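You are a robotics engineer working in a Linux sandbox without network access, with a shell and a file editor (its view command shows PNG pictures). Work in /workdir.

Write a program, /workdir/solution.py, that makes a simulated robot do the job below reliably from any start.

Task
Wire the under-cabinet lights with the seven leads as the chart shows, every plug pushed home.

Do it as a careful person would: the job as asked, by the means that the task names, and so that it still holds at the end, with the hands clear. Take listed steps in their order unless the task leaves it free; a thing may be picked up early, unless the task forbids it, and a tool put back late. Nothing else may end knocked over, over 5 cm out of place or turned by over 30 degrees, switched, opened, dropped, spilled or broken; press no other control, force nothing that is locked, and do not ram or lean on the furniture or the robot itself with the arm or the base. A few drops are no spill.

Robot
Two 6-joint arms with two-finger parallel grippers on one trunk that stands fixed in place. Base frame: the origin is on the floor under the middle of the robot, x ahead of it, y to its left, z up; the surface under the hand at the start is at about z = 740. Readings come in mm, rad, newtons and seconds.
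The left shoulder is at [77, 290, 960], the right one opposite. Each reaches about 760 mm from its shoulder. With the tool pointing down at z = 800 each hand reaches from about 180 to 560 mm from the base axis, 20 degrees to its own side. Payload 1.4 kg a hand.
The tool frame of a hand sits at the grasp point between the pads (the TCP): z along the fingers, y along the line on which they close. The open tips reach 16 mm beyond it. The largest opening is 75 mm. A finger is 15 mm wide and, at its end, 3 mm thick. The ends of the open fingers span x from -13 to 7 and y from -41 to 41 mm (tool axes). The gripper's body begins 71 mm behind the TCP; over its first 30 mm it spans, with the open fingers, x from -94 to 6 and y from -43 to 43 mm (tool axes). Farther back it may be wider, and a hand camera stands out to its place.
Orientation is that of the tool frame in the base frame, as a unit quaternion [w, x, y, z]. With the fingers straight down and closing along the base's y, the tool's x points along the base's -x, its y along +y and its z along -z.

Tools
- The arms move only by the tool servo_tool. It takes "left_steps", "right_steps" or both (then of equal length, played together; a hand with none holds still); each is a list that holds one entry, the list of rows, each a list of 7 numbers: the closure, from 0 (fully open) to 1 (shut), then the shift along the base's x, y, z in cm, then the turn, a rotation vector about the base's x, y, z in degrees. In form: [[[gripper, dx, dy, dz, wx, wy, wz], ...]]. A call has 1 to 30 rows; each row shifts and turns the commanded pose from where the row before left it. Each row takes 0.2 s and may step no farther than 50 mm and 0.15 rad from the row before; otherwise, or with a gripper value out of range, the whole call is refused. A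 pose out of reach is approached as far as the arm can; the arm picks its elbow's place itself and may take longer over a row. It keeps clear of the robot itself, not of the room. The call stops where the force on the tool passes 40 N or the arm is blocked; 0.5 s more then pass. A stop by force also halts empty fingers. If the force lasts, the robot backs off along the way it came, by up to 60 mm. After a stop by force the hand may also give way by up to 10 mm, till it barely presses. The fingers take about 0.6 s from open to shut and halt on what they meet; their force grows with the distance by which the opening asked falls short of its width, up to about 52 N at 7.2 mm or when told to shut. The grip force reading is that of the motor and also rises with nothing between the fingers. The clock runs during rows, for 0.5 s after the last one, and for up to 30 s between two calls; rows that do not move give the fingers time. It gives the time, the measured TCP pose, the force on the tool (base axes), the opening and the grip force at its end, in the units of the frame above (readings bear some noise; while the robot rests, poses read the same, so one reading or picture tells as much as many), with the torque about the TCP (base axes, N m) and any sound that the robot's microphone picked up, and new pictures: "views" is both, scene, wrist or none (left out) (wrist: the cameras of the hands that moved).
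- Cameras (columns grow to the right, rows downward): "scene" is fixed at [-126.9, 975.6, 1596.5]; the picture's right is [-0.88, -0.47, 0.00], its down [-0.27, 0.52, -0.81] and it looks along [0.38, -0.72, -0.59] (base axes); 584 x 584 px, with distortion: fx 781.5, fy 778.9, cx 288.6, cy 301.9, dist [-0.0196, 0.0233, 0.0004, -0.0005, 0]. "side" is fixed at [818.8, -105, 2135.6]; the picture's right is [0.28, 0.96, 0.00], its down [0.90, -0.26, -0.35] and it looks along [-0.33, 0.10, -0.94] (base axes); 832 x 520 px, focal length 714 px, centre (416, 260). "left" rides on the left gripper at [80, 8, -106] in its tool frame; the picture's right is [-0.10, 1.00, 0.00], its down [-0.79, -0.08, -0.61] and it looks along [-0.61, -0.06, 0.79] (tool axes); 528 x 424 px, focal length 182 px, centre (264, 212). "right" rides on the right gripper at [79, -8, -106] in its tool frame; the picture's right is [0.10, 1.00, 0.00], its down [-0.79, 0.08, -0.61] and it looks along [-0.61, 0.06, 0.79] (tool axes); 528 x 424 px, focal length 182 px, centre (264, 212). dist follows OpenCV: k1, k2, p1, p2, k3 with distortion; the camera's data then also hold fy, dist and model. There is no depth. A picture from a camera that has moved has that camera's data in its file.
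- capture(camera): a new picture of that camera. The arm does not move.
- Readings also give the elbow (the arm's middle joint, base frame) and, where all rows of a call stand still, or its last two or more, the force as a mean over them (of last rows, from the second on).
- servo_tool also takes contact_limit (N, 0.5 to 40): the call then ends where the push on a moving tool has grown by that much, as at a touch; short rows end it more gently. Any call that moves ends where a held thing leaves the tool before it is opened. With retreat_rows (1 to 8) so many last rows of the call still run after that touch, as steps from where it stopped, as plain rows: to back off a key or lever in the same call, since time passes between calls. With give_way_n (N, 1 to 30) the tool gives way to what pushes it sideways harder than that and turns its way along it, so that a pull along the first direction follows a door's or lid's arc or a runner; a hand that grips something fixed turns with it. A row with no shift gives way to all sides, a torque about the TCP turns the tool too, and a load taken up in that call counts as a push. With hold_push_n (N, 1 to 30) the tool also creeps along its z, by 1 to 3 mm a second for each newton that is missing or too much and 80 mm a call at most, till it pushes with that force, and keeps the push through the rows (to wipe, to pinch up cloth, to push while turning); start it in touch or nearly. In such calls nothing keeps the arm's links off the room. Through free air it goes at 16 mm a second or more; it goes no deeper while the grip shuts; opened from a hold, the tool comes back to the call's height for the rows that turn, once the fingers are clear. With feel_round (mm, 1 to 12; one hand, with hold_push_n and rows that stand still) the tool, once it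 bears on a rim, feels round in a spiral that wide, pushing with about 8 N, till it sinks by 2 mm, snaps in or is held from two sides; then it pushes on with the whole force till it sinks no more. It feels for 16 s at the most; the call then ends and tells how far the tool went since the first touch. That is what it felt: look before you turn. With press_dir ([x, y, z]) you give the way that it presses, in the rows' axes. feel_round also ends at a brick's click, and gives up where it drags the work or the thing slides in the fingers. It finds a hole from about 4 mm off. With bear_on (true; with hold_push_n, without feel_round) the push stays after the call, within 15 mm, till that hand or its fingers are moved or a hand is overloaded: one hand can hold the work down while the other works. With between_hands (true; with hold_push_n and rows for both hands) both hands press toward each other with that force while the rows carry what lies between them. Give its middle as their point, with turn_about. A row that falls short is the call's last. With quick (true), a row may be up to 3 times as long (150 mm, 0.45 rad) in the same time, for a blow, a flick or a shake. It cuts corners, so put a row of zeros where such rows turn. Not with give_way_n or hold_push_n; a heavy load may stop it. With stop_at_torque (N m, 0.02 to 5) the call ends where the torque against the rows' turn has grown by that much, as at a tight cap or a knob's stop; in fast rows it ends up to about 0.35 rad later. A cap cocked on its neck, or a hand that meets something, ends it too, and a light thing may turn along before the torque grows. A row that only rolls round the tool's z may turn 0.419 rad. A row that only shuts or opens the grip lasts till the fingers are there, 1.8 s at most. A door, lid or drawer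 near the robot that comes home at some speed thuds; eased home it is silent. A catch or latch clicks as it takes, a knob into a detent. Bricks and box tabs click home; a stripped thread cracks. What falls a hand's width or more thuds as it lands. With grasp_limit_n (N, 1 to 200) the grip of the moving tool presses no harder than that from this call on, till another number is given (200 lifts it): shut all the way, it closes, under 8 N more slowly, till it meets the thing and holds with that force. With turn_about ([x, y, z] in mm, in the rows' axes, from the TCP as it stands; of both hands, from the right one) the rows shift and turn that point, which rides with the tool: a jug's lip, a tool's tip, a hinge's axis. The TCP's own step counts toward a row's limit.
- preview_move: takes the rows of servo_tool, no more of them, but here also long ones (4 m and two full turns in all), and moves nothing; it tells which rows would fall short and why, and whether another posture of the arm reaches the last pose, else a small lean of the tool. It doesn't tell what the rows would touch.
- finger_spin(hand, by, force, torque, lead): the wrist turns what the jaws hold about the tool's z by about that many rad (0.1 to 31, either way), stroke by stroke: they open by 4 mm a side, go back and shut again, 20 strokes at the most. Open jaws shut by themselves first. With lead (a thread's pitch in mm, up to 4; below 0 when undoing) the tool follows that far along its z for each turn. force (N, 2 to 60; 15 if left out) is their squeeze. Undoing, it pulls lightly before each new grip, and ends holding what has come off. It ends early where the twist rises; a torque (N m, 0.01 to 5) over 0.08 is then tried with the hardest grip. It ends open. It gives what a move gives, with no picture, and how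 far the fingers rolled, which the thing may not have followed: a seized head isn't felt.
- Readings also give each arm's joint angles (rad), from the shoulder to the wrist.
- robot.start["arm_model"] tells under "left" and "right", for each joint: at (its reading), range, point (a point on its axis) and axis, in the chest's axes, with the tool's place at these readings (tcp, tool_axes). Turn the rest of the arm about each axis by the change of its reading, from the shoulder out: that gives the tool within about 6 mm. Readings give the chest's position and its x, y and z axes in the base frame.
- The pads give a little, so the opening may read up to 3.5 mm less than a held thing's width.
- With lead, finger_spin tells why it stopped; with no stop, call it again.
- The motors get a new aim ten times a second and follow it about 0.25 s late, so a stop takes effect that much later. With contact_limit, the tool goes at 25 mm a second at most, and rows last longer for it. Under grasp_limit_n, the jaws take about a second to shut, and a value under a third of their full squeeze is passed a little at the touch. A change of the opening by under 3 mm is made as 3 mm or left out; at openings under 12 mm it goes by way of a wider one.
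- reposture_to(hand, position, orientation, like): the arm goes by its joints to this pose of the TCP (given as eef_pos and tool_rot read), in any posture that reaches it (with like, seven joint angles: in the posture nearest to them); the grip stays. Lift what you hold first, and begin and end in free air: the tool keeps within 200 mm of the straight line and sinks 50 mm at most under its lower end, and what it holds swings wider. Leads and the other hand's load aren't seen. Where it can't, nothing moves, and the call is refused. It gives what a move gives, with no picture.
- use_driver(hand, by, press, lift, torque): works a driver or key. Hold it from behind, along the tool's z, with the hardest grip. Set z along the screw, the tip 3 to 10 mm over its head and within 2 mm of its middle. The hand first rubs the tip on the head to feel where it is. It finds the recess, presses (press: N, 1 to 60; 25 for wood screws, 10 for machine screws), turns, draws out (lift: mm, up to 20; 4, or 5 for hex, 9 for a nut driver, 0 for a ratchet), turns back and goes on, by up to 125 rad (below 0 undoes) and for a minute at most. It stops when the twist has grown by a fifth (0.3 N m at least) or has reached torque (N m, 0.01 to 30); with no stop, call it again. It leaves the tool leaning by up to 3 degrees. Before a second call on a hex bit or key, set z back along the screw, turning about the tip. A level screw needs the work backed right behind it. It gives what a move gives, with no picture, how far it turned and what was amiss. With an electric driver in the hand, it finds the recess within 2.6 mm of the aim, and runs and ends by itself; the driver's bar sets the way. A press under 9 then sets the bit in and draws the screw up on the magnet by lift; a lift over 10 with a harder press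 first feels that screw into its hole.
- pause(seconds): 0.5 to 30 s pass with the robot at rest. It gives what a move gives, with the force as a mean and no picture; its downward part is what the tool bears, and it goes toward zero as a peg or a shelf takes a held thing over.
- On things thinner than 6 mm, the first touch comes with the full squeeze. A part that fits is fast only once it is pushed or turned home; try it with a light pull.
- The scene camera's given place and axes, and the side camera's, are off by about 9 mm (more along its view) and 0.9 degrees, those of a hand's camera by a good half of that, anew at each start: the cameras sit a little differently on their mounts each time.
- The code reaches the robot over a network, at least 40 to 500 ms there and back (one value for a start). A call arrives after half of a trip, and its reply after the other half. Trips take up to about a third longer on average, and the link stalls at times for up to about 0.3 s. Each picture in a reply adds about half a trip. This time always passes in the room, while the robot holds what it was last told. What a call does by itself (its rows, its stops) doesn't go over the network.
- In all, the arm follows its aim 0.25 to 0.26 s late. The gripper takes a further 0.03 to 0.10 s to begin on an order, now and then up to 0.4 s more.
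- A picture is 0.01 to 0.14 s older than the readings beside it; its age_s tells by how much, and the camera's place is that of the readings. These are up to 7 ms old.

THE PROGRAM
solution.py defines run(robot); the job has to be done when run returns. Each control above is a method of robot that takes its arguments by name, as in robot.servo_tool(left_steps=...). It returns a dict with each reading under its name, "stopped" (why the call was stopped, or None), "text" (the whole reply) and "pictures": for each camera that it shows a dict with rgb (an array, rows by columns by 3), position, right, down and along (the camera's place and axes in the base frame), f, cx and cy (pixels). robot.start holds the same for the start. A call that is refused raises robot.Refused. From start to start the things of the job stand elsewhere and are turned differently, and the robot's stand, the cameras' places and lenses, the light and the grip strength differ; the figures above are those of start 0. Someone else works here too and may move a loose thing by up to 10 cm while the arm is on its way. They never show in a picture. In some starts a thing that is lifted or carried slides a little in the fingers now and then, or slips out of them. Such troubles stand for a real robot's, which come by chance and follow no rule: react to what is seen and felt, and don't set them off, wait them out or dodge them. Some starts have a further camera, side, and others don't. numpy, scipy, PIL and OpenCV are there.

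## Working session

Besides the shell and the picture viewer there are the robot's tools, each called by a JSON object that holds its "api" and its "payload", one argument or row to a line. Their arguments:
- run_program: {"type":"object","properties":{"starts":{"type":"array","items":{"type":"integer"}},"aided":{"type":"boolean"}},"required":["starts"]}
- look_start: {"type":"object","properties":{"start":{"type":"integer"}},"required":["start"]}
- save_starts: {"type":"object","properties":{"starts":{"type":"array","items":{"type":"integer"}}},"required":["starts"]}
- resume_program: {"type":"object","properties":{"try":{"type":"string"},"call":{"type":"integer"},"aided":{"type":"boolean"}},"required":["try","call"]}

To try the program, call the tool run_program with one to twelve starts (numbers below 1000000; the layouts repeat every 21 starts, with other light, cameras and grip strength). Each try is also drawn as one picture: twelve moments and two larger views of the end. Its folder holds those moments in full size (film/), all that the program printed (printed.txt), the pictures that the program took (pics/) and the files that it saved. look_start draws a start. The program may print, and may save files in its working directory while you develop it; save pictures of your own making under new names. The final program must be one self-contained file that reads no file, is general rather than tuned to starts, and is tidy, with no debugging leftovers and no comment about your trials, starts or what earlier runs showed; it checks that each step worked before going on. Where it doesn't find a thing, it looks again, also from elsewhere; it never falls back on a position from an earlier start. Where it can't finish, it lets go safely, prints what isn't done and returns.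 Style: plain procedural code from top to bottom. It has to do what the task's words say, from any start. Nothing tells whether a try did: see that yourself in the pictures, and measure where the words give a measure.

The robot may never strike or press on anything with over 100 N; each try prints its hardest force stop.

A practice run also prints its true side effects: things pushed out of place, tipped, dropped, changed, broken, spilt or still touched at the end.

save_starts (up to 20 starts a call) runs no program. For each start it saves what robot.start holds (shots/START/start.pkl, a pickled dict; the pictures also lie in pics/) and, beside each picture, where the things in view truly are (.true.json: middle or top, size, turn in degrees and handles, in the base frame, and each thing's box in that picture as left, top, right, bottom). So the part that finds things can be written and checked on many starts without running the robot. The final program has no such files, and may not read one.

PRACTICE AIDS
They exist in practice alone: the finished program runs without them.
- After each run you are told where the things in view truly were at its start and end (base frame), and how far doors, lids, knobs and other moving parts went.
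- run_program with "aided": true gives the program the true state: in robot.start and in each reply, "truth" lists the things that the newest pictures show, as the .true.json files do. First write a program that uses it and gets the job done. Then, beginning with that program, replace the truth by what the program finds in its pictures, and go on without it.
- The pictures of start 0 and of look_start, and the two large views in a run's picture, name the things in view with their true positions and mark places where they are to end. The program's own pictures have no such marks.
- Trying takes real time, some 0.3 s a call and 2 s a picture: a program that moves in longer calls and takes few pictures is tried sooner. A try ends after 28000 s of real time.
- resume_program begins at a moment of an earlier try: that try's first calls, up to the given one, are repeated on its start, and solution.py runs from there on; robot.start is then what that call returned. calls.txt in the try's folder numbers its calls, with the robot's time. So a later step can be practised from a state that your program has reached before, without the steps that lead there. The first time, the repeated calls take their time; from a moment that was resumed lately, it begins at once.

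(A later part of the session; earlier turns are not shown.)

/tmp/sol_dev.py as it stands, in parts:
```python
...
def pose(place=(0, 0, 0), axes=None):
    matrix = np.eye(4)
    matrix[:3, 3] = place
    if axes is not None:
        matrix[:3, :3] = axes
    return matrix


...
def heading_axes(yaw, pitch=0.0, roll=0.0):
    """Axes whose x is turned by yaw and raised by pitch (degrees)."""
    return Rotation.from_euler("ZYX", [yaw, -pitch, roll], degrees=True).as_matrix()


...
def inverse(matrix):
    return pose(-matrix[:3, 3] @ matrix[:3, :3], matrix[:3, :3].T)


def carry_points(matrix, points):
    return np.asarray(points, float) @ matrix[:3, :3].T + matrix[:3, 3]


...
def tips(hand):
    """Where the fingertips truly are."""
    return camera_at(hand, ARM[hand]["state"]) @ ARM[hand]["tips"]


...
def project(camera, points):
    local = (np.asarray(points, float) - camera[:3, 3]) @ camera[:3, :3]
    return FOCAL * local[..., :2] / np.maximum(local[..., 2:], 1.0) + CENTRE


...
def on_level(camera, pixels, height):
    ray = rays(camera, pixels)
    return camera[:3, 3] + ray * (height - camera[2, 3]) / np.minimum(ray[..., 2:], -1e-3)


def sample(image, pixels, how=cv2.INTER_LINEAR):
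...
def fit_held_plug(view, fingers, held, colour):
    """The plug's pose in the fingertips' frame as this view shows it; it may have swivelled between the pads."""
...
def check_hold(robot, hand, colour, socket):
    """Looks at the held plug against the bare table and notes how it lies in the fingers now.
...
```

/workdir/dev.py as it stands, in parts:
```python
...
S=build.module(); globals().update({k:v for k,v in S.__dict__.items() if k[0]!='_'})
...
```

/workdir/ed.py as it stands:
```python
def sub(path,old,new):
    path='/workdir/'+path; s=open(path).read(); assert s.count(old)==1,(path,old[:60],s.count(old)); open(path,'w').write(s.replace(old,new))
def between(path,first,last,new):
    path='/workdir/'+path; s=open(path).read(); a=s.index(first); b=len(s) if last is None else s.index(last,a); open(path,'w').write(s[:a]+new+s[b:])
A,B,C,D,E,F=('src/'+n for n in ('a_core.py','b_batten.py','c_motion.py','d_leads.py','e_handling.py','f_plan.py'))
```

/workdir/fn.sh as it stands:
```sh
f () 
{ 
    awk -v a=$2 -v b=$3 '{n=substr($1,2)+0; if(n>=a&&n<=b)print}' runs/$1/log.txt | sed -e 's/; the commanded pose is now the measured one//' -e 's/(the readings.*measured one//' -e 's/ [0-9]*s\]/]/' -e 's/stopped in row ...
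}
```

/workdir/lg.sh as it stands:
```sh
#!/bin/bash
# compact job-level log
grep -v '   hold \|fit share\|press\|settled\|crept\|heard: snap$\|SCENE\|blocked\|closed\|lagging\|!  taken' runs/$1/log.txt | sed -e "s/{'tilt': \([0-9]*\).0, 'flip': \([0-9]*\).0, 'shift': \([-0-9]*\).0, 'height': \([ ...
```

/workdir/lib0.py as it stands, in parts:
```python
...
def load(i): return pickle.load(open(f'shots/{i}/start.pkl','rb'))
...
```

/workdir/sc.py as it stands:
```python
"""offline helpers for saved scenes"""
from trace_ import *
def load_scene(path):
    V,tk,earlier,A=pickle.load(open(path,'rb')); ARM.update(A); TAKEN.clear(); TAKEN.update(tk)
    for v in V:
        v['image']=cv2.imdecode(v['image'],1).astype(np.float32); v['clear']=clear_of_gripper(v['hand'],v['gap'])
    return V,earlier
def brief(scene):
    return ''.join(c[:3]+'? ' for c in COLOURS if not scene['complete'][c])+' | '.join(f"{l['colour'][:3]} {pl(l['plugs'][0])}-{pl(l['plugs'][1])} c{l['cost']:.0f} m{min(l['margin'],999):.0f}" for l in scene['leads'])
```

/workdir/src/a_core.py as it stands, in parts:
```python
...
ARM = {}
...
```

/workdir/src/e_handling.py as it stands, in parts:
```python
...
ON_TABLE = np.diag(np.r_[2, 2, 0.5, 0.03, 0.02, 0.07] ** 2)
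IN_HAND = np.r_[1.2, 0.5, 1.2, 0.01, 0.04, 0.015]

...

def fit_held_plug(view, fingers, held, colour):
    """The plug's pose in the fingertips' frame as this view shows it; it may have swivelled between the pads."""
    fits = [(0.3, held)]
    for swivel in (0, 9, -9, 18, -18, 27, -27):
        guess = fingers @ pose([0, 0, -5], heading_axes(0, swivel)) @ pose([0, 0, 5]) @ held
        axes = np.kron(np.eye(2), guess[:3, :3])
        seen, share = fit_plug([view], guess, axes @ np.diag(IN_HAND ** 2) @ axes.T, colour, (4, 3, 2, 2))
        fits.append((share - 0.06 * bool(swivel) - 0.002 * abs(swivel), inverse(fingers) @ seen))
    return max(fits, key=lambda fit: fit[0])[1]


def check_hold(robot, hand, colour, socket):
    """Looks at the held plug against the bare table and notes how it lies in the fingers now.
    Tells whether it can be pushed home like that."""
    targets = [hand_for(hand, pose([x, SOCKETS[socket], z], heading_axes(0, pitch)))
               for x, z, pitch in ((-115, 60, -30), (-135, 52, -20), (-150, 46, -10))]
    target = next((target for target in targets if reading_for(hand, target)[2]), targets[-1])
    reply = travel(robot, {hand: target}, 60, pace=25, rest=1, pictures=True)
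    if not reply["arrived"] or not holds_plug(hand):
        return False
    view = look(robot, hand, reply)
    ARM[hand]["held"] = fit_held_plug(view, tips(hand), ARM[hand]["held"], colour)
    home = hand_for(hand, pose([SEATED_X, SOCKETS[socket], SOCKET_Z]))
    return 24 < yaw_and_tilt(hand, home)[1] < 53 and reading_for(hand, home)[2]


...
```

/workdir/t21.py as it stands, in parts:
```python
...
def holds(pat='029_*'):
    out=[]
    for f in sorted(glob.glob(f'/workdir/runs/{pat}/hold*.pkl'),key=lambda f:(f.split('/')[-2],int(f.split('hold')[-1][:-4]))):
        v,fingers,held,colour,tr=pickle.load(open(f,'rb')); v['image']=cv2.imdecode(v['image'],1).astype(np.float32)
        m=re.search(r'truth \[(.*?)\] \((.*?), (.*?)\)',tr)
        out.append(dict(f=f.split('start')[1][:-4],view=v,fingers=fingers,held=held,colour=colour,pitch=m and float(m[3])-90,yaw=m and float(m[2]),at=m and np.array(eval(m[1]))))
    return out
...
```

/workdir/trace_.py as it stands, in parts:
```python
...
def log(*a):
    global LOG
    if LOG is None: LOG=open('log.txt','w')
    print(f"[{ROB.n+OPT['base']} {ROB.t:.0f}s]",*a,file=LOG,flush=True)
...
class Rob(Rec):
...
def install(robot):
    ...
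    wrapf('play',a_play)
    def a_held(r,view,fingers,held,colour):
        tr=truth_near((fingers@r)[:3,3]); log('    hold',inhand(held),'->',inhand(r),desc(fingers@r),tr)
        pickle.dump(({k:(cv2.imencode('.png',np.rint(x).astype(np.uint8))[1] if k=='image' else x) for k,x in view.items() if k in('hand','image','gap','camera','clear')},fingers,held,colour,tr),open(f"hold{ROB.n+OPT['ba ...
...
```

View /workdir/v/a.png

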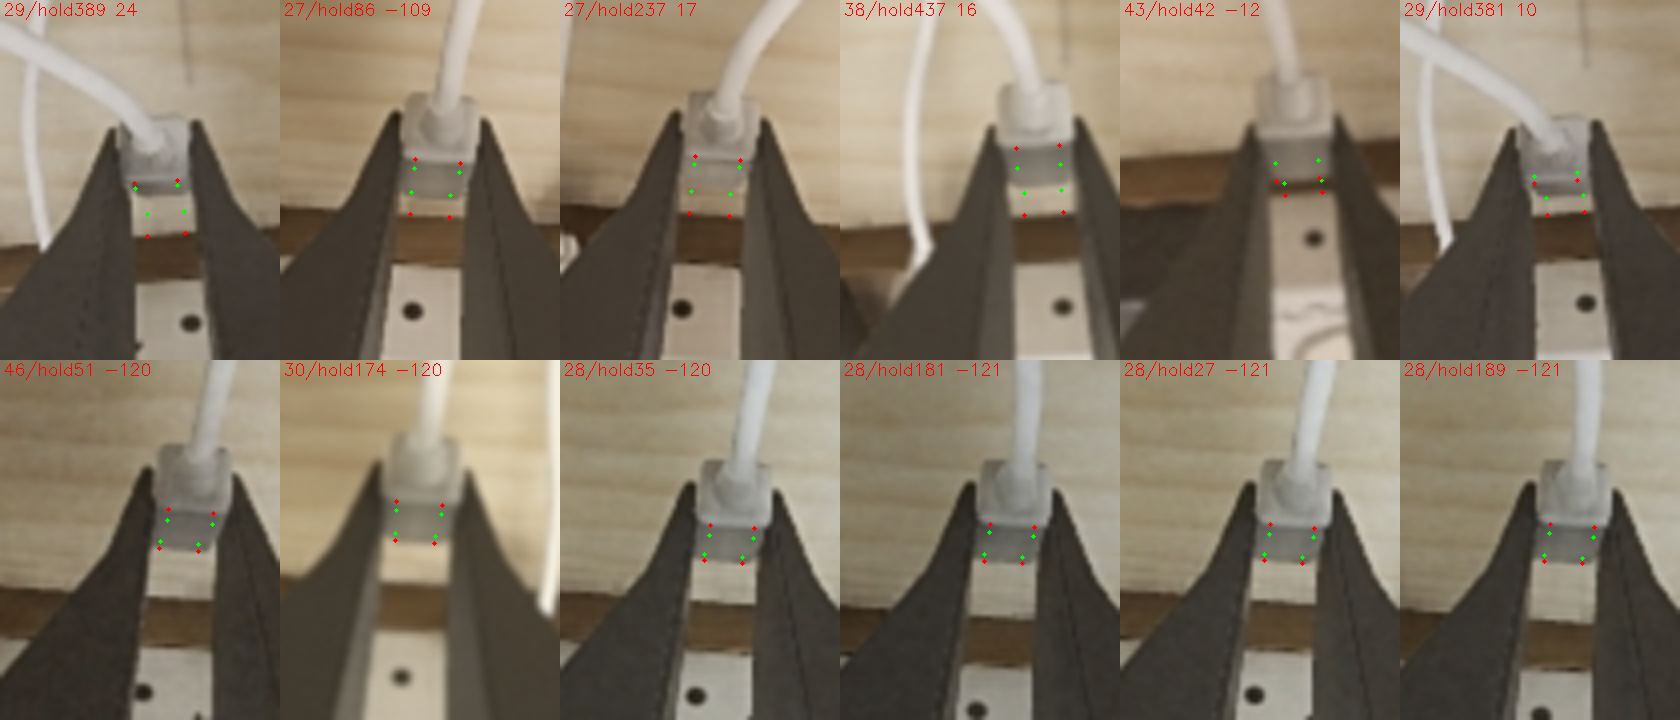

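```bash
cd /workdir; cp -r src src_029; cat > /tmp/e1.py <<'EOF'
from ed import *
between(E,'def fit_held_plug','def check_hold','''def fit_held_plug(view, fingers, held):
    """The plug's pose in the fingertips' frame as this view shows it. It may have slid or swivelled between
    the pads, which shows in the rear and front edges of its top face."""
    lift, pitch = (part.reshape(-1, 1) for part in np.meshgrid(np.arange(-4, 4.1, 0.2), np.arange(-24, 24.1, 0.5)))
    cos, sin, edges, steps = np.cos(np.radians(pitch)), np.sin(np.radians(pitch)), [], []
    for x, z in TOP_EDGES:
        points = np.stack(np.broadcast_arrays(x * cos - z * sin, [-4, -3, -2, 2, 3, 4], x * sin + z * cos + lift), -1)
        edges.append(project(view["camera"], carry_points(fingers @ held, points)))
        before, after = (sample(view["image"], edges[-1] + [0, way], cv2.INTER_CUBIC).mean(1) for way in (-0.5, 0.5))
        steps.append(np.log((np.maximum(after, 0) + 10) / (np.maximum(before, 0) + 10)))
    rear, front = (edge.mean(1) for edge in edges)
    shows = (front[:, 1] > rear[:, 1] + 2.5) & (on_level(view["camera"], front + [0, 3], 0.0)[:, 0] < 0)
    score = np.log((np.maximum(-steps[0].mean(1), 0) + 0.04) * (np.linalg.norm(steps[1], axis=1) * shows + 0.07))
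    best = np.argmax(score - 0.25 * np.log((1 + (lift / 0.8) ** 2) * (1 + (pitch / 2.5) ** 2))[:, 0])
    return held @ pose([0, 0, lift[best, 0]], heading_axes(0, pitch[best, 0]))


''')
sub(E,'IN_HAND = np.r_[1.2, 0.5, 1.2, 0.01, 0.04, 0.015]','TOP_EDGES = ((-11.0, 6.2), (10.6, 6.6))')
sub(E,'((-115, 60, -30), (-135, 52, -20), (-150, 46, -10))','((-130, 56, -30), (-160, 52, -25), (-180, 48, -18), (-180, 44, -10))')
sub(E,'fit_held_plug(view, tips(hand), ARM[hand]["held"], colour)','fit_held_plug(view, tips(hand), ARM[hand]["held"])')
sub(E,'def check_hold(robot, hand, colour, socket):','def check_hold(robot, hand, socket):')
sub(E,'check_hold(robot, hand, colour, socket):\n            return','check_hold(robot, hand, socket):\n            return')
sub('trace_.py','def a_held(r,view,fingers,held,colour):','def a_held(r,view,fingers,held,colour=None):')
EOF
PYTHONPATH=/workdir python /tmp/e1.py; cat > t23.py <<'EOF'
from t21 import *
H=holds(sys.argv[1] if len(sys.argv)>1 else '029_*')
for h in H: h['r']=S.fit_held_plug(h['view'],h['fingers'],h['held']); d=inverse(h['held'])@h['r']; h['b']=(0,d[2,3],pitch(d))
print(' '.join((f"{pitch(h['fingers']@h['held'])-h['pitch']:.0f}>{pitch(h['fingers']@h['r'])-h['pitch']:.0f}" if h['pitch'] is not None else f"?{h['b'][2]:.0f}")+(f"/{h['b'][1]:.1f}" if abs(h['b'][1])>.7 else '') for h in H))
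EOF
time python t23.py; ./lg.sh 029_start29 | tail -22 | cut -c1-420
```

```text
?0 ?-0 ?4 ?6 ?-0 -0>0 -1>-0 5>5 0>0 0>2/-0.8 0>1 -0>0 1>-0 0>-1 -5>-1 -7>-1 1>-0 -7>-8/-1.4 1>-0 ?-0 ?8 ?8 ?-0/0.8 ?2 ?-1 ?-1 ?7 ?8 -1>-0 -1>-1 ?0 ?-0 -0>0/-1.0 -1>-0 0>-2 1>1 -1>-0 0>0 1>0 4>0/0.8 8>1/-2.4 1>1 ?0 ?1 ?3 ?3 -1>-1 -1>-1 0>-0 0>0 ?-1 ?7 ?8 ?-0 ?5 ?6 ?0 ?4 ?5 ?-0 ?0/0.8 ?4 ?-0 ?5 ?7 ?0 ?-1 -1>-1 1>-0/2.2 -1>-1 -3>-1 -4>-2 -0>-1 -1>-1 -5>-2 -5>-1 -0>-0 -4>-1 1>-0 -0>-1 -7>-1 ?-0 ?0 ?0 ?-1 ?7 0>-1 -1>-1 ?-1 ?6 ?-0/-0.8 -4>-3 -10>-2 -0>-1 -3>-2 -0>-1 0>-0 0>-0 -0>-0/1.0 -1>0 -3>-1 -8>-1/-2.2 ?-2 ?3/1.2 ?-2 ?-0/-1.6 0>-0 -9>-10/3.8 -0>-0 -0>-1 -8>-2 -9>-2 1>0 ?-0 ?-0 -0>-0 0>1 -0>0 -0>-1 -0>0 1>1/0.8 1>-1 0>-0 -4>-3 ?-0 ?0 ?-0 ?-0 ?8 ?8 ?-1 0>0 -2>-1 0>1 -1>0 0>0 -1>-1 -1>-1 0>-0
180 white (-111,-241,7 38d) -> 3 OUT ; r ; OK ; poor view right (13, 136) 
210 white (-86,-25,7 -14d) -> hub B ; r ; OK ; poor view right (22, 150) 
236 white (-52,-106,7 -4d) -> 3 IN ; r ; OK ; poor view right (22, 173) ; poor view right (11, 71) 
268 blue (-116,30,6 -26d) -> touch switch lift ; r ; land [-165.0, -57.0 45d] ; OK 
300 blue (-170,-41,7 71d) -> hub SWITCH ; r ; OK ; poor view right (12, 121) 
328 white (-169,83,7 23d) -> hub A ; r ; OK 
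353 white (-180,155,7 78d) -> 2 IN ; l t0 f0 s-2 h3.0 g27 r4.0 ; lay [-85.0, 294.9 0d] ; poor view right (7, 97) 
373 white (-87,287,9 50d) -> 2 IN ; l ; MISSED ; BAD HOLD ; plug_in 2 IN FAILED ; lay [-85.0, 178.0 -25d] ; poor view right (10, 101) ; poor view right (19, 169) ; poor view right (30, 182) 
406 white (-67,179,7 12d) -> 2 IN ; l ; OK ; poor view right (17, 115) ; poor view right (11, 78) ; poor view right (31, 166) ; poor view right (8, 121) 
441 black (-145,-537,7 -27d) -> hub DC lift ; r ; land [-165.0, 95.0 45d] ; OK ; poor view right (18, 147) 
471 black (-176,179,7 137d) -> driver DC ; r t35 f0 s-2 h3.0 g27 r4.0 gap 27.0 FAILED ; poor view right (26, 165) ; poor view right (17, 119) 
483 black (-175,179,7 137d) -> driver DC ; r t35 f0 s-2 h3.0 g27 r4.0 gap 27.0 FAILED ; noway black (-176,179,7 137d) -> driver DC ; noway black (-176,179,7 137d) -> driver DC 
506 draw_out hub DC True ; poor view right (25, 169) ; poor view right (13, 175) 
517 black (-155,145,8 84d) -> driver DC ; r t35 f0 s-2 h3.0 g21 r-1.2 ; lay [-85.0, 145.3 0d] 
535 black (-70,142,9 31d) -> driver DC ; l ; MISSED ; MISSED ; ! stopped in row 9 (left hand): the force on the tool passed its limit at 41 N (the readings are from ; REGRIP ; plug_in driver DC FAILED ; poor view right (19, 110) 
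592 black (-24,151,8 -170d) -> driver DC ; ! stopped in row 7 (right hand): the force on the tool passed its limit at 42 N (the readings are from ; r t35 f180 s-2 h3.0 g27 r4.0 gap 27.0 FAILED 
607 black (-24,150,9 -165d) -> driver DC ; ! stopped in row 22 (right hand): the force on the tool passed its limit at 40 N (the readings are fro ; r t35 f180 s-2 h3.0 g27 r4.0 gap 27.0 FAILED ; noway black (-23,151,8 -172d) -> driver DC ; poor view right (26, 158) ; noway black (-23,150,8 -170d) -> driver DC 
626 draw_out hub DC False ; noway black (-23,149,8 -156d) -> driver DC 
642 draw_out hub DC True ; poor view right (22, 113) ; noway black (-24,156,9 -161d) -> driver DC ; poor view right (7, 110) ; noway black (-23,155,8 -161d) -> driver DC 
660 draw_out hub DC False ; noway black (-23,155,8 -161d) -> driver DC 
675 draw_out hub DC True ; poor view right (19, 94) ; noway black (-24,156,9 -164d) -> driver DC ; poor view right (18, 102) ; poor view right (8, 119) ; noway black (-23,155,8 -158d) -> driver DC 
695 draw_out hub DC False 
real	0m2.351s
user	0m2.270s
sys	0m0.183s
```

```bash
cd /workdir; . ./fn.sh; f 029_start29 440 620 170 | grep -v 'settled'
```

```text
[441] SCENE 16  
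[441] JOB black (-145,-537,7 -27d s1.55 t0.60) -> hub DC b1.0 lift
[442]     fit share 0.82 moved [-0.8, -0.1, -0.4, 0.6, -0.2, -1.3] [-146.2, -537.0, 6.8] ypr [-28.4, -0.3, -6.0] 
[446]     closed right [-150.8, -534.6, 3.0] ypr [151.5, -35.1, -179.9]
[446]   take right {'tilt': 35.0, 'flip': 0.0, 'shift': -5.0, 'height': 3.0, 'gap': 27.0, 'room': 4.0, 'worth': 4.0} [-6.4, 0.0, -0.2] ang 35.4
[446]   landing [-165.0, 95.0, 7.0] ypr [45.0, -0.0, 0.0]
[450]     hold [-6.4, 0.0, -0.2] ang 35.4 -> [-6.0, 0.0, 0.2] ang 35.7 [-109.2, 19.8, 66.6] ypr [-0.6, -28.1, -0.5] 
[456]     crept pin [-1.9, 0.0, 0.6] ypr [0.6, -1.6, -0.5] F [-3.6, -1.9, 1.5] 
[457]     press 14.0 -2.5 pin [1.2, 0.4, 0.3] ypr [0.2, 0.8, -0.2] F [1.8, 1.4, -0.2]
[458]   !  heard: snap
[458]     press 17.0 0.0 pin [6.7, -0.0, 1.0] ypr [0.2, 0.5, -0.6] F [0.6, 1.4, -0.9]
[459]     press -2 -4 pin [4.5, 2.1, 0.2] ypr [0.5, -0.1, -0.3] F [2.6, 1.3, 1.0]
[460]     press 0 0 pin [6.9, -0.1, 0.4] ypr [0.2, 0.2, -0.2] F [-4.0, -0.9, -0.4]
[460]   plug_in hub DC ok
[463]   poor view right (18, 147)
[471] SCENE 17  bla (-176,179,7 137d s1.32 t0.57)-hub DC c39 m999
[471] JOB black (-176,179,7 137d s1.32 t0.57) -> driver DC b0.0
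[472]     fit share 0.00 moved [0.0, 0.0, 0.0, 0.0, 0.0, 0.0] [-175.6, 179.0, 7.0] ypr [137.1, -0.1, 2.0] 
[472]   take right {'tilt': 35.0, 'flip': 0.0, 'shift': -2.0, 'height': 3.0, 'gap': 27.0, 'room': 4.0, 'worth': 4.0} gap 27.0 FAILED
[473]   poor view right (26, 165)
[477]   poor view right (17, 119)
[483] SCENE 18  bla (-175,179,7 137d s1.41 t0.56)-hub DC c110 m999
[483] JOB black (-175,179,7 137d s1.41 t0.56) -> driver DC b2.0
[484]     fit share 0.00 moved [0.0, 0.0, 0.0, 0.0, 0.0, 0.0] [-175.4, 178.7, 6.6] ypr [137.1, 1.2, -0.1] 
[484]   take right {'tilt': 35.0, 'flip': 0.0, 'shift': -2.0, 'height': 3.0, 'gap': 27.0, 'room': 4.0, 'worth': 4.0} gap 27.0 FAILED
[491] SCENE 19  bla (-176,179,7 137d s1.37 t0.48)-hub DC c41 m999
[491]   noway black (-176,179,7 137d s1.37 t0.48) -> driver DC b4.0
[498] SCENE 20  bla (-176,179,7 137d s1.35 t0.52)-hub DC c39 m999
[498]   noway black (-176,179,7 137d s1.35 t0.52) -> driver DC b4.0
[503]     closed right [-122.4, 60.0, 3.7] ypr [-84.9, -14.8, -179.6] gap 2.2
[506] JOB draw_out hub DC True
[507]   poor view right (25, 169)
[510]   poor view right (13, 175)
[517] SCENE 21  bla (-155,145,8 84d s1.19 t0.27)-hub DC c110 m999
[517] JOB black (-155,145,8 84d s1.19 t0.27) -> driver DC b1.4
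[518]     fit share 0.40 moved [-0.8, -0.1, 0.0, 0.3, 0.1, -0.5] [-156.1, 145.2, 8.2] ypr [83.3, 0.1, 2.3] 
[524]     closed right [-156.9, 143.5, 3.9] ypr [-96.7, -35.1, 179.7]
[524]   take right {'tilt': 35.0, 'flip': 0.0, 'shift': -2.0, 'height': 3.0, 'gap': 21.0, 'room': -1.2, 'worth': -2.1} [-4.0, -0.0, -2.5] ang 35.0
[524]   lay [-85.0, 145.3, 7.0] ypr [0.0, -0.0, 0.0]
[535] SCENE 22  bla (-70,142,9 31d s1.13 t0.01)-hub DC c110 m999
[535] JOB black (-70,142,9 31d s1.13 t0.01) -> driver DC b0.0
[536]     fit share 0.55 moved [0.6, 2.3, 0.4, -0.3, -0.4, 4.1] [-69.2, 144.2, 9.0] ypr [34.6, 0.1, -5.5] 
[543]     closed left [-72.9, 141.3, 2.8] ypr [-145.6, -34.9, 179.8]
[543]   take left {'tilt': 35.0, 'flip': 0.0, 'shift': -5.0, 'height': 3.0, 'gap': 27.0, 'room': 4.0, 'worth': 4.0} [-7.4, 0.0, -2.3] ang 34.8
[544]     hold [-7.4, 0.0, -2.3] ang 34.8 -> [-7.4, 0.0, -2.3] ang 34.8 [-104.7, 153.3, 68.1] ypr [0.5, -27.9, -0.3] 
[550]     crept pin [3.3, 0.6, -0.4] ypr [0.0, -0.5, 0.3] F [-1.6, 0.0, -1.3] 
[551]     press 14.0 -2.5 pin [-5.4, 2.5, -5.0] ypr [-0.7, -2.2, 0.6] F [1.9, -1.4, 0.0]
[551]   MISSED
[553]     hold [-7.4, 0.0, -2.3] ang 34.8 -> [-7.4, 0.0, -2.3] ang 34.8 [-105.5, 154.1, 67.8] ypr [0.2, -27.8, -0.1] 
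[559]     crept pin [3.9, 0.5, 0.3] ypr [0.0, -0.5, 0.3] F [0.8, -0.9, -0.7] 
[560]     press 14.0 -2.5 pin [-5.3, 1.6, -4.1] ypr [-0.8, -2.1, 0.7] F [1.7, -1.8, -0.6]
[560]   MISSED
[562]     hold [-7.4, 0.0, -2.3] ang 34.8 -> [-7.4, 0.0, -2.3] ang 34.8 [-104.2, 154.2, 67.1] ypr [0.6, -27.7, 0.1] 
[568]     crept pin [4.6, -0.4, 4.3] ypr [0.3, 0.1, -0.0] F [-2.1, 1.3, 0.6] 
[569]     press 14.0 -2.5 pin [-2.9, 3.3, 0.2] ypr [-0.1, -0.8, 0.6] F [0.9, 0.1, -0.4]
[570]     press 17.0 0.0 pin [5.0, 3.2, 2.2] ypr [-0.2, -1.1, 0.3] F [0.9, -1.1, -0.5]
[571]     press 21.0 0.0 pin [4.4, 2.5, 0.5] ypr [-0.3, -1.2, 0.4] F [-5.2, 1.8, 0.3]
[572]   ! r 10 (left hand): the arm was blocked
[572]     press 25.0 0.0 pin [-5.2, 7.9, -4.1] ypr [-0.5, -4.3, 1.5] F [-1.1, 0.3, 0.2]
[573]   ! r 9 (left hand): the force on the tool passed its limit at 41 N (the readings are from after the stop)
[573]     press 27.0 0.0 pin [-7.9, 12.2, -8.4] ypr [-0.5, -4.3, 3.5] F [-0.6, 0.4, -0.3]
[574]     press -2 -4 pin [-1.5, -0.3, -7.5] ypr [-0.3, -1.2, 1.1] F [-0.7, -0.5, 0.3]
[575]     press 0 0 pin [4.9, -0.8, -3.1] ypr [0.0, -0.1, 0.7] F [-6.2, 2.1, -0.8]
[580]   REGRIP
[581]     press 0.0 -14.0 pin [5.1, -4.4, 9.7] ypr [1.0, 4.9, -1.1] F [0.2, 0.0, 0.5] gap 0.0
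[581]   plug_in driver DC FAILED
[584]   lagging [[-23.0, 4.5, -9.6], [-11.2, 1.5, -0.8]]
[587]   poor view right (19, 110)
[592] SCENE 23  bla (-24,151,8 -170d s1.13 t0.05)-hub DC c110 m999
[592] JOB black (-24,151,8 -170d s1.13 t0.05) -> driver DC b0.0
[593]     fit share 0.50 moved [-0.4, 1.7, 0.0, -0.3, -0.1, 7.6] [-24.2, 152.7, 8.2] ypr [-162.3, 0.2, 3.2] 
[594]   lagging [[-10.0, 4.2, -35.6]]
[595]   lagging [[-20.3, 8.8, -73.3]]
[596]   ! r 7 (right hand): the force on the tool passed its limit at 42 N (the readings are from after the stop)
[597]   lagging [[-7.9, 1.6, -49.2]]
[598]   lagging [[-10.3, 12.5, -50.4]]
[598]     closed right [-12.7, 140.6, 54.9] ypr [-162.0, -36.6, -176.4] gap 0.0
[600]   take right {'tilt': 35.0, 'flip': 180.0, 'shift': -2.0, 'height': 3.0, 'gap': 27.0, 'room': 4.0, 'worth': 4.0} gap 27.0 FAILED
[601]   lagging [[-23.3, 3.0, -7.5], [-5.0, -7.4, 8.5]]
[602]   lagging [[-23.2, 5.2, -7.8], [-6.7, -6.5, 10.3]]
[607] SCENE 24  bla (-24,150,9 -165d s1.10 t0.02)-hub DC c110 m999
[607] JOB black (-24,150,9 -165d s1.10 t0.02) -> driver DC b2.0
[608]   ! r 22 (right hand): the force on the tool passed its limit at 40 N (the readings are from after the stop)
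[610]     fit share 0.65 moved [-0.1, 3.2, 0.2, -1.1, -0.1, -0.0] [-24.5, 153.3, 8.9] ypr [-165.2, -0.2, 3.6] 
[610]   take right {'tilt': 35.0, 'flip': 180.0, 'shift': -2.0, 'height': 3.0, 'gap': 27.0, 'room': 4.0, 'worth': 4.0} gap 27.0 FAILED
[617] SCENE 25  bla (-23,151,8 -172d s1.11 t0.02)-hub DC c110 m999
[617]   noway black (-23,151,8 -172d s1.11 t0.02) -> driver DC b4.0
```

```bash
cd /workdir; ls runs/029_start29 | grep -v 'scene\|state\|hold'; ls runs/029_start29/pics | wc -l; ls runs/029_start29/pics | grep '^4[67]' | tr '\n' ' '; sed -n '462,466p;472,474p' runs/029_start29/calls.txt | cut -c1-200; for s in 27 28 29 30 31 38 43 46; do echo $s $(grep -c 'poor view left' runs/029_start$s/log.txt) $(grep -c 'poor view right' runs/029_start$s/log.txt); done
```

```text
calls.txt
film
film.png
log.txt
pics
printed.txt
solution.py
1148
466_left.json 466_left.png 467_left.json 467_left.png 462 971.7 s servo_tool
463 973.7 s servo_tool
464 974.8 s servo_tool
465 975.0 s capture
466 976.8 s servo_tool
472 995.1 s servo_tool
473 1000.7 s servo_tool
474 1001.8 s servo_tool
27 0 0
28 0 0
29 0 28
30 0 16
31 3 0
38 0 0
43 2 0
46 2 1
```

```bash
cd /workdir; python - <<'EOF'
import glob,json,numpy as np
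fs=sorted(glob.glob('runs/029_start29/pics/*_right.json'),key=lambda f:int(f.split('/')[-1].split('_')[0]))
print(json.load(open(fs[100])))
J=[(f.split('/')[-1][:-11],json.load(open(f))) for f in fs]
last=None
for n,j in J:
    if last is not None and np.linalg.norm(np.subtract(j['position'],last[1]['position']))<15: print(last[0],n,np.round(np.subtract(j['position'],last[1]['position']),1),np.round(j['position']),np.round(j['along'],2),last[1].get('age_s'),j.get('age_s'))
    last=(n,j)
EOF
```

```text
{'position': [438.0, -217.2, 964.4], 'right': [-0.1032, 0.9925, -0.0652], 'down': [0.7187, 0.1197, 0.685], 'along': [0.6877, 0.0239, -0.7256], 'f': 181.8, 'cx': 264.0, 'cy': 212.0, 'age_s': 0.043}
011 013 [-0.4 -0.2 -1.7] [386. -72. 959.] [ 0.7   0.01 -0.72] 0.022 0.016
088 090 [-0.9 -0.4 -1.3] [382. -58. 964.] [ 0.7   0.02 -0.71] 0.025 0.04
182 184 [-0.4 -0.4 -1.8] [ 424. -144.  965.] [ 0.69  0.02 -0.72] 0.031 0.023
246 248 [ 1.  -0.2  0.4] [ 441. -437.  964.] [ 0.69  0.04 -0.73] 0.038 0.025
269 272 [-0.1 -0.8 -1.8] [367. -57. 959.] [ 0.57  0.   -0.82] 0.034 0.039
302 304 [1.3 1.5 0.3] [395. -72. 955.] [ 0.69  0.01 -0.72] 0.016 0.04
308 310 [ 1.5 -0.3  0.6] [ 336. -440.  968.] [ 0.21  0.05 -0.98] 0.045 0.016
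370 372 [1.6 0.3 0.6] [ 338. -216.  968.] [ 0.25  0.01 -0.97] 0.035 0.03
418 420 [2.5 0.5 1.2] [ 356. -348.  972.] [ 0.25  0.03 -0.97] 0.041 0.046
445 447 [ 0.7 -0.7 -4.4] [ 369. -568.  959.] [ 0.55  0.07 -0.83] 0.038 0.019
453 455 [0.9 0.5 0.4] [ 412. -137.  961.] [ 0.57  0.01 -0.82] 0.043 0.024
456 458 [-1.8 -1.1  0.9] [384. -69. 964.] [ 0.73  0.02 -0.69] 0.031 0.042
481 483 [ 0.9 -0.4  0.7] [ 403. -503.  967.] [ 0.56  0.06 -0.83] 0.021 0.026
484 486 [0.9 0.  0.5] [ 349. -424.  976.] [ 0.26  0.04 -0.96] 0.034 0.015
487 489 [-1.  -0.2 -1.8] [ 457. -337.  965.] [ 0.7   0.03 -0.71] 0.029 0.02
491 493 [0.6 0.3 0.6] [ 342. -141.  968.] [ 0.26 -0.   -0.96] 0.038 0.039
517 519 [ 1.   0.6 -2.4] [352. -25. 960.] [ 0.59 -0.   -0.81] 0.025 0.03
528 530 [-0.2  0.  -2.2] [384. -74. 960.] [ 0.58  0.   -0.81] 0.022 0.037
532 534 [2.6 0.5 1.6] [ 342. -233.  969.] [ 0.25  0.01 -0.97] 0.033 0.014
563 565 [ 2.   1.1 -1.7] [391. -52. 956.] [ 0.71  0.01 -0.7 ] 0.041 0.013
566 568 [2.  0.9 1.8] [ 416. -137.  957.] [ 0.71  0.01 -0.7 ] 0.029 0.043
645 648 [ 2.6 -0.9  1. ] [ 362. -322.  965.] [ 0.25  0.03 -0.97] 0.035 0.03
667 669 [ 0.   0.  -0.1] [430.  18. 848.] [ 0.9   0.29 -0.31] 0.041 0.029
682 684 [ 0.3 -0.3 -0.2] [ 432. -239.  962.] [ 0.54  0.03 -0.84] 0.037 0.021
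703 705 [ 0.4 -0.4 -2.3] [ 384. -566.  955.] [ 0.66  0.07 -0.75] 0.026 0.027
716 718 [1.5 0.1 1.1] [ 360. -320.  963.] [ 0.21  0.04 -0.98] 0.027 0.045
737 739 [ 0.3 -0.3  1.8] [ 368. -564.  961.] [ 0.53  0.07 -0.85] 0.035 0.019
750 752 [ 1.1 -0.1  0.9] [ 333. -344.  962.] [ 0.19  0.04 -0.98] 0.024 0.037
753 755 [-0.1  0.2 -2.3] [ 423. -435.  955.] [ 0.51  0.05 -0.86] 0.025 0.03
```

```bash
cd /workdir; python - <<'EOF'
import cv2,numpy as np
P='runs/029_start29/pics/%03d_right.png'
a=[cv2.imread(P%n) for n in (182,184,246,248)]
import glob,json
for n in range(494,504):
    for f in glob.glob('runs/029_start29/pics/%03d_right.json'%n): print(n,json.load(open(f))['position'])
row=lambda x,y:np.hstack([x,y,np.clip(128+2*(x.astype(int)-y),0,255).astype(np.uint8)])
cv2.imwrite('v/a.png',np.vstack([row(*a[:2]),row(*a[2:])]))
EOF
```

```text
494 [373.6, -73.1, 965.8]
495 [311.4, -568.4, 837.1]
```

View /workdir/v/a.png

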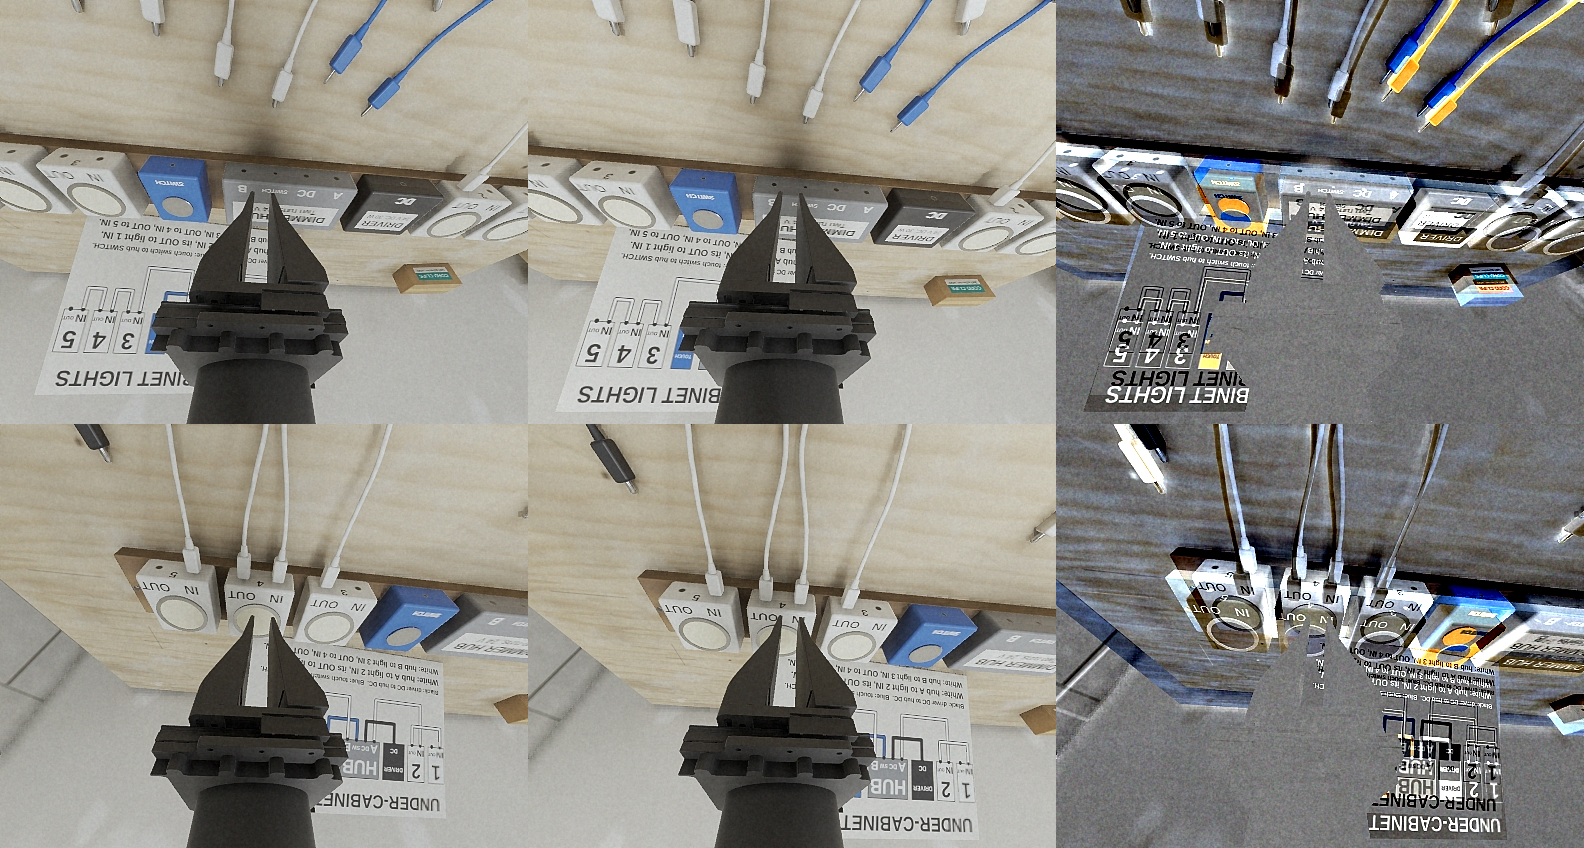

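```bash
cd /workdir; python - <<'EOF'
import cv2,numpy as np,glob,json
ims=[]
for n in range(505,545):
    for f in glob.glob('runs/029_start29/pics/%03d_right.json'%n):
        j=json.load(open(f))
        if j['position'][2]<900 and j['position'][1]>-100: print(n,j); ims.append(cv2.imread(f[:-4]+'png'))
cv2.imwrite('v/a.png',np.hstack(ims[:3]))
EOF
```

```text
505 {'position': [373.0, -85.1, 835.2], 'right': [-0.0667, 0.9908, -0.118], 'down': [0.2969, 0.1326, 0.9457], 'along': [0.9526, 0.0281, -0.3029], 'f': 181.8, 'cx': 264.0, 'cy': 212.0, 'age_s': 0.034}
526 {'position': [494.5, -14.1, 817.1], 'right': [-0.6193, -0.7832, 0.0555], 'down': [-0.181, 0.2113, 0.9605], 'along': [-0.764, 0.5848, -0.2726], 'f': 181.8, 'cx': 264.0, 'cy': 212.0, 'age_s': 0.025}
539 {'position': [497.2, -12.9, 827.1], 'right': [-0.6177, -0.7855, 0.036], 'down': [-0.1958, 0.1979, 0.9604], 'along': [-0.7616, 0.5862, -0.2761], 'f': 181.8, 'cx': 264.0, 'cy': 212.0, 'age_s': 0.044}
```

View /workdir/v/a.png

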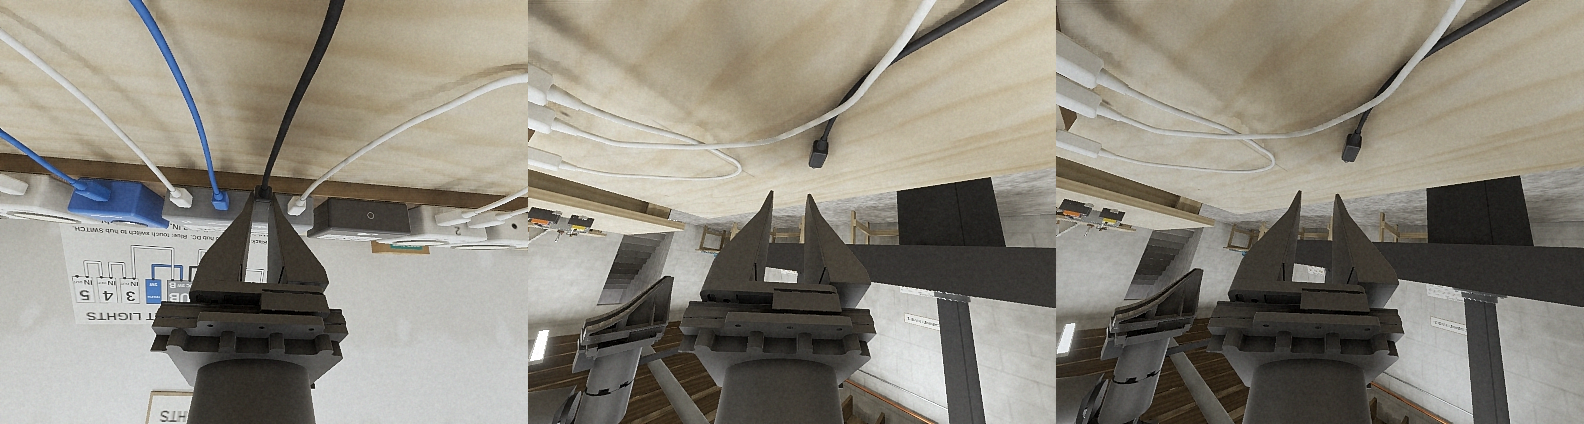

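```bash
cd /workdir; python - <<'EOF'
import glob,json,numpy as np
from scipy.spatial.transform import Rotation as R
for s,h in ((29,'right'),(30,'right'),(31,'left')):
    fs=sorted(glob.glob(f'runs/029_start{s}/pics/*_{h}.json'),key=lambda f:int(f.split('/')[-1].split('_')[0]))
    J=[(f.split('/')[-1].split('_')[0],json.load(open(f))) for f in fs]
    M=lambda j:R.from_matrix(np.transpose([j['right'],j['down'],j['along']]))
    k=0
    for (a,ja),(b,jb),(c,jc) in zip(J,J[1:],J[2:]):
        if np.linalg.norm(np.subtract(jb['position'],jc['position']))<15 and k<7:
            k+=1; print(s,b,c,'rot',np.round((M(jc)*M(jb).inv()).as_rotvec(degrees=True),1),'came',np.round(np.subtract(jb['position'],ja['position'])),np.round((M(jb)*M(ja).inv()).as_rotvec(degrees=True)),jb['age_s'])
EOF
```

```text
29 011 013 rot [-0.1  0.2 -0. ] came [116. 158.  29.] [-2. 13. 20.] 0.022
29 088 090 rot [-0.2  0.4 -0. ] came [127. 374. -52.] [ -3. -13.   0.] 0.025
29 182 184 rot [-0.1  0.3  0. ] came [88. 90. -1.] [  0. -31.   1.] 0.031
29 246 248 rot [-0.1 -0.4 -0. ] came [ 104. -113.   -2.] [  1. -30.  -0.] 0.038
29 269 272 rot [-0.2  0.2 -0. ] came [ -3. 109. 127.] [-1. 34. -1.] 0.034
29 302 304 rot [ 0.4 -0.7  0.1] came [ 29. 258. 127.] [-3. 26. -0.] 0.016
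29 308 310 rot [-0.2 -0.6  0. ] came [-124. -119.   -0.] [ 2. 32.  0.] 0.045
30 038 040 rot [-0.   0.2 -0. ] came [85. 94.  1.] [ -0. -20.   0.] 0.019
30 136 138 rot [ 0.2 -0.4  0. ] came [ -9. 262. 146.] [-2. 39. -0.] 0.046
30 265 267 rot [ 0.1 -0.1  0. ] came [-14. 413. 158.] [-2. 46. -0.] 0.042
30 428 431 rot [-0.1  0.1 -0. ] came [ 10. 366. 137.] [-2. 37.  0.] 0.046
30 533 537 rot [-0.2  0.2  0. ] came [ 48.  16. 134.] [-1. 30. -0.] 0.027
30 538 540 rot [0.1 0.2 0.3] came [ 16. -59.  25.] [ 2.  1. -1.] 0.041
30 545 547 rot [0.1 0.1 0. ] came [ 43. -46.  -5.] [ -0. -20.  -0.] 0.024
31 015 018 rot [-0.   0.1  0. ] came [114.  88.  -1.] [  0. -20.   0.] 0.104
31 150 152 rot [-0.4 -0.5  0. ] came [-75. -28.  -7.] [ 2. 12.  0.] 0.078
31 153 155 rot [-0.1 -0.2  0.1] came [99. 75.  3.] [ -1. -10.   0.] 0.091
31 222 223 rot [-0.3 -0.6  0. ] came [ 57. -43.  -4.] [  0. -30.  -0.] 0.078
31 296 298 rot [-0.2  0.6 -0.2] came [ 1. 99. -2.] [ -0. -11.   0.] 0.099
```

```bash
cd /workdir; python - <<'EOF'
import cv2,numpy as np,glob,json
ims=[]
for n in range(570,650):
    for f in glob.glob('runs/029_start29/pics/%03d_*.json'%n):
        j=json.load(open(f))
        if j['position'][2]<900: print(f[-16:],j['position'],j['along']); ims.append(cv2.resize((255*(cv2.imread(f[:-4]+'png')[70:270,164:364]/255)**.7).astype(np.uint8),None,fx=2,fy=2,interpolation=cv2.INTER_CUBIC))
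cv2.imwrite('v/a.png',np.hstack(ims[:4]))
EOF
```

```text
s/574_right.json [411.2, -89.8, 835.2] [0.0448, 0.9406, -0.3365]
cs/593_left.json [381.8, -14.4, 840.6] [0.848, 0.4362, -0.3009]
cs/602_left.json [367.7, 66.6, 837.7] [0.9612, -0.0741, -0.266]
cs/612_left.json [368.0, 67.1, 837.7] [0.9609, -0.0686, -0.2683]
cs/621_left.json [367.2, 67.7, 839.1] [0.961, -0.0743, -0.2664]
```

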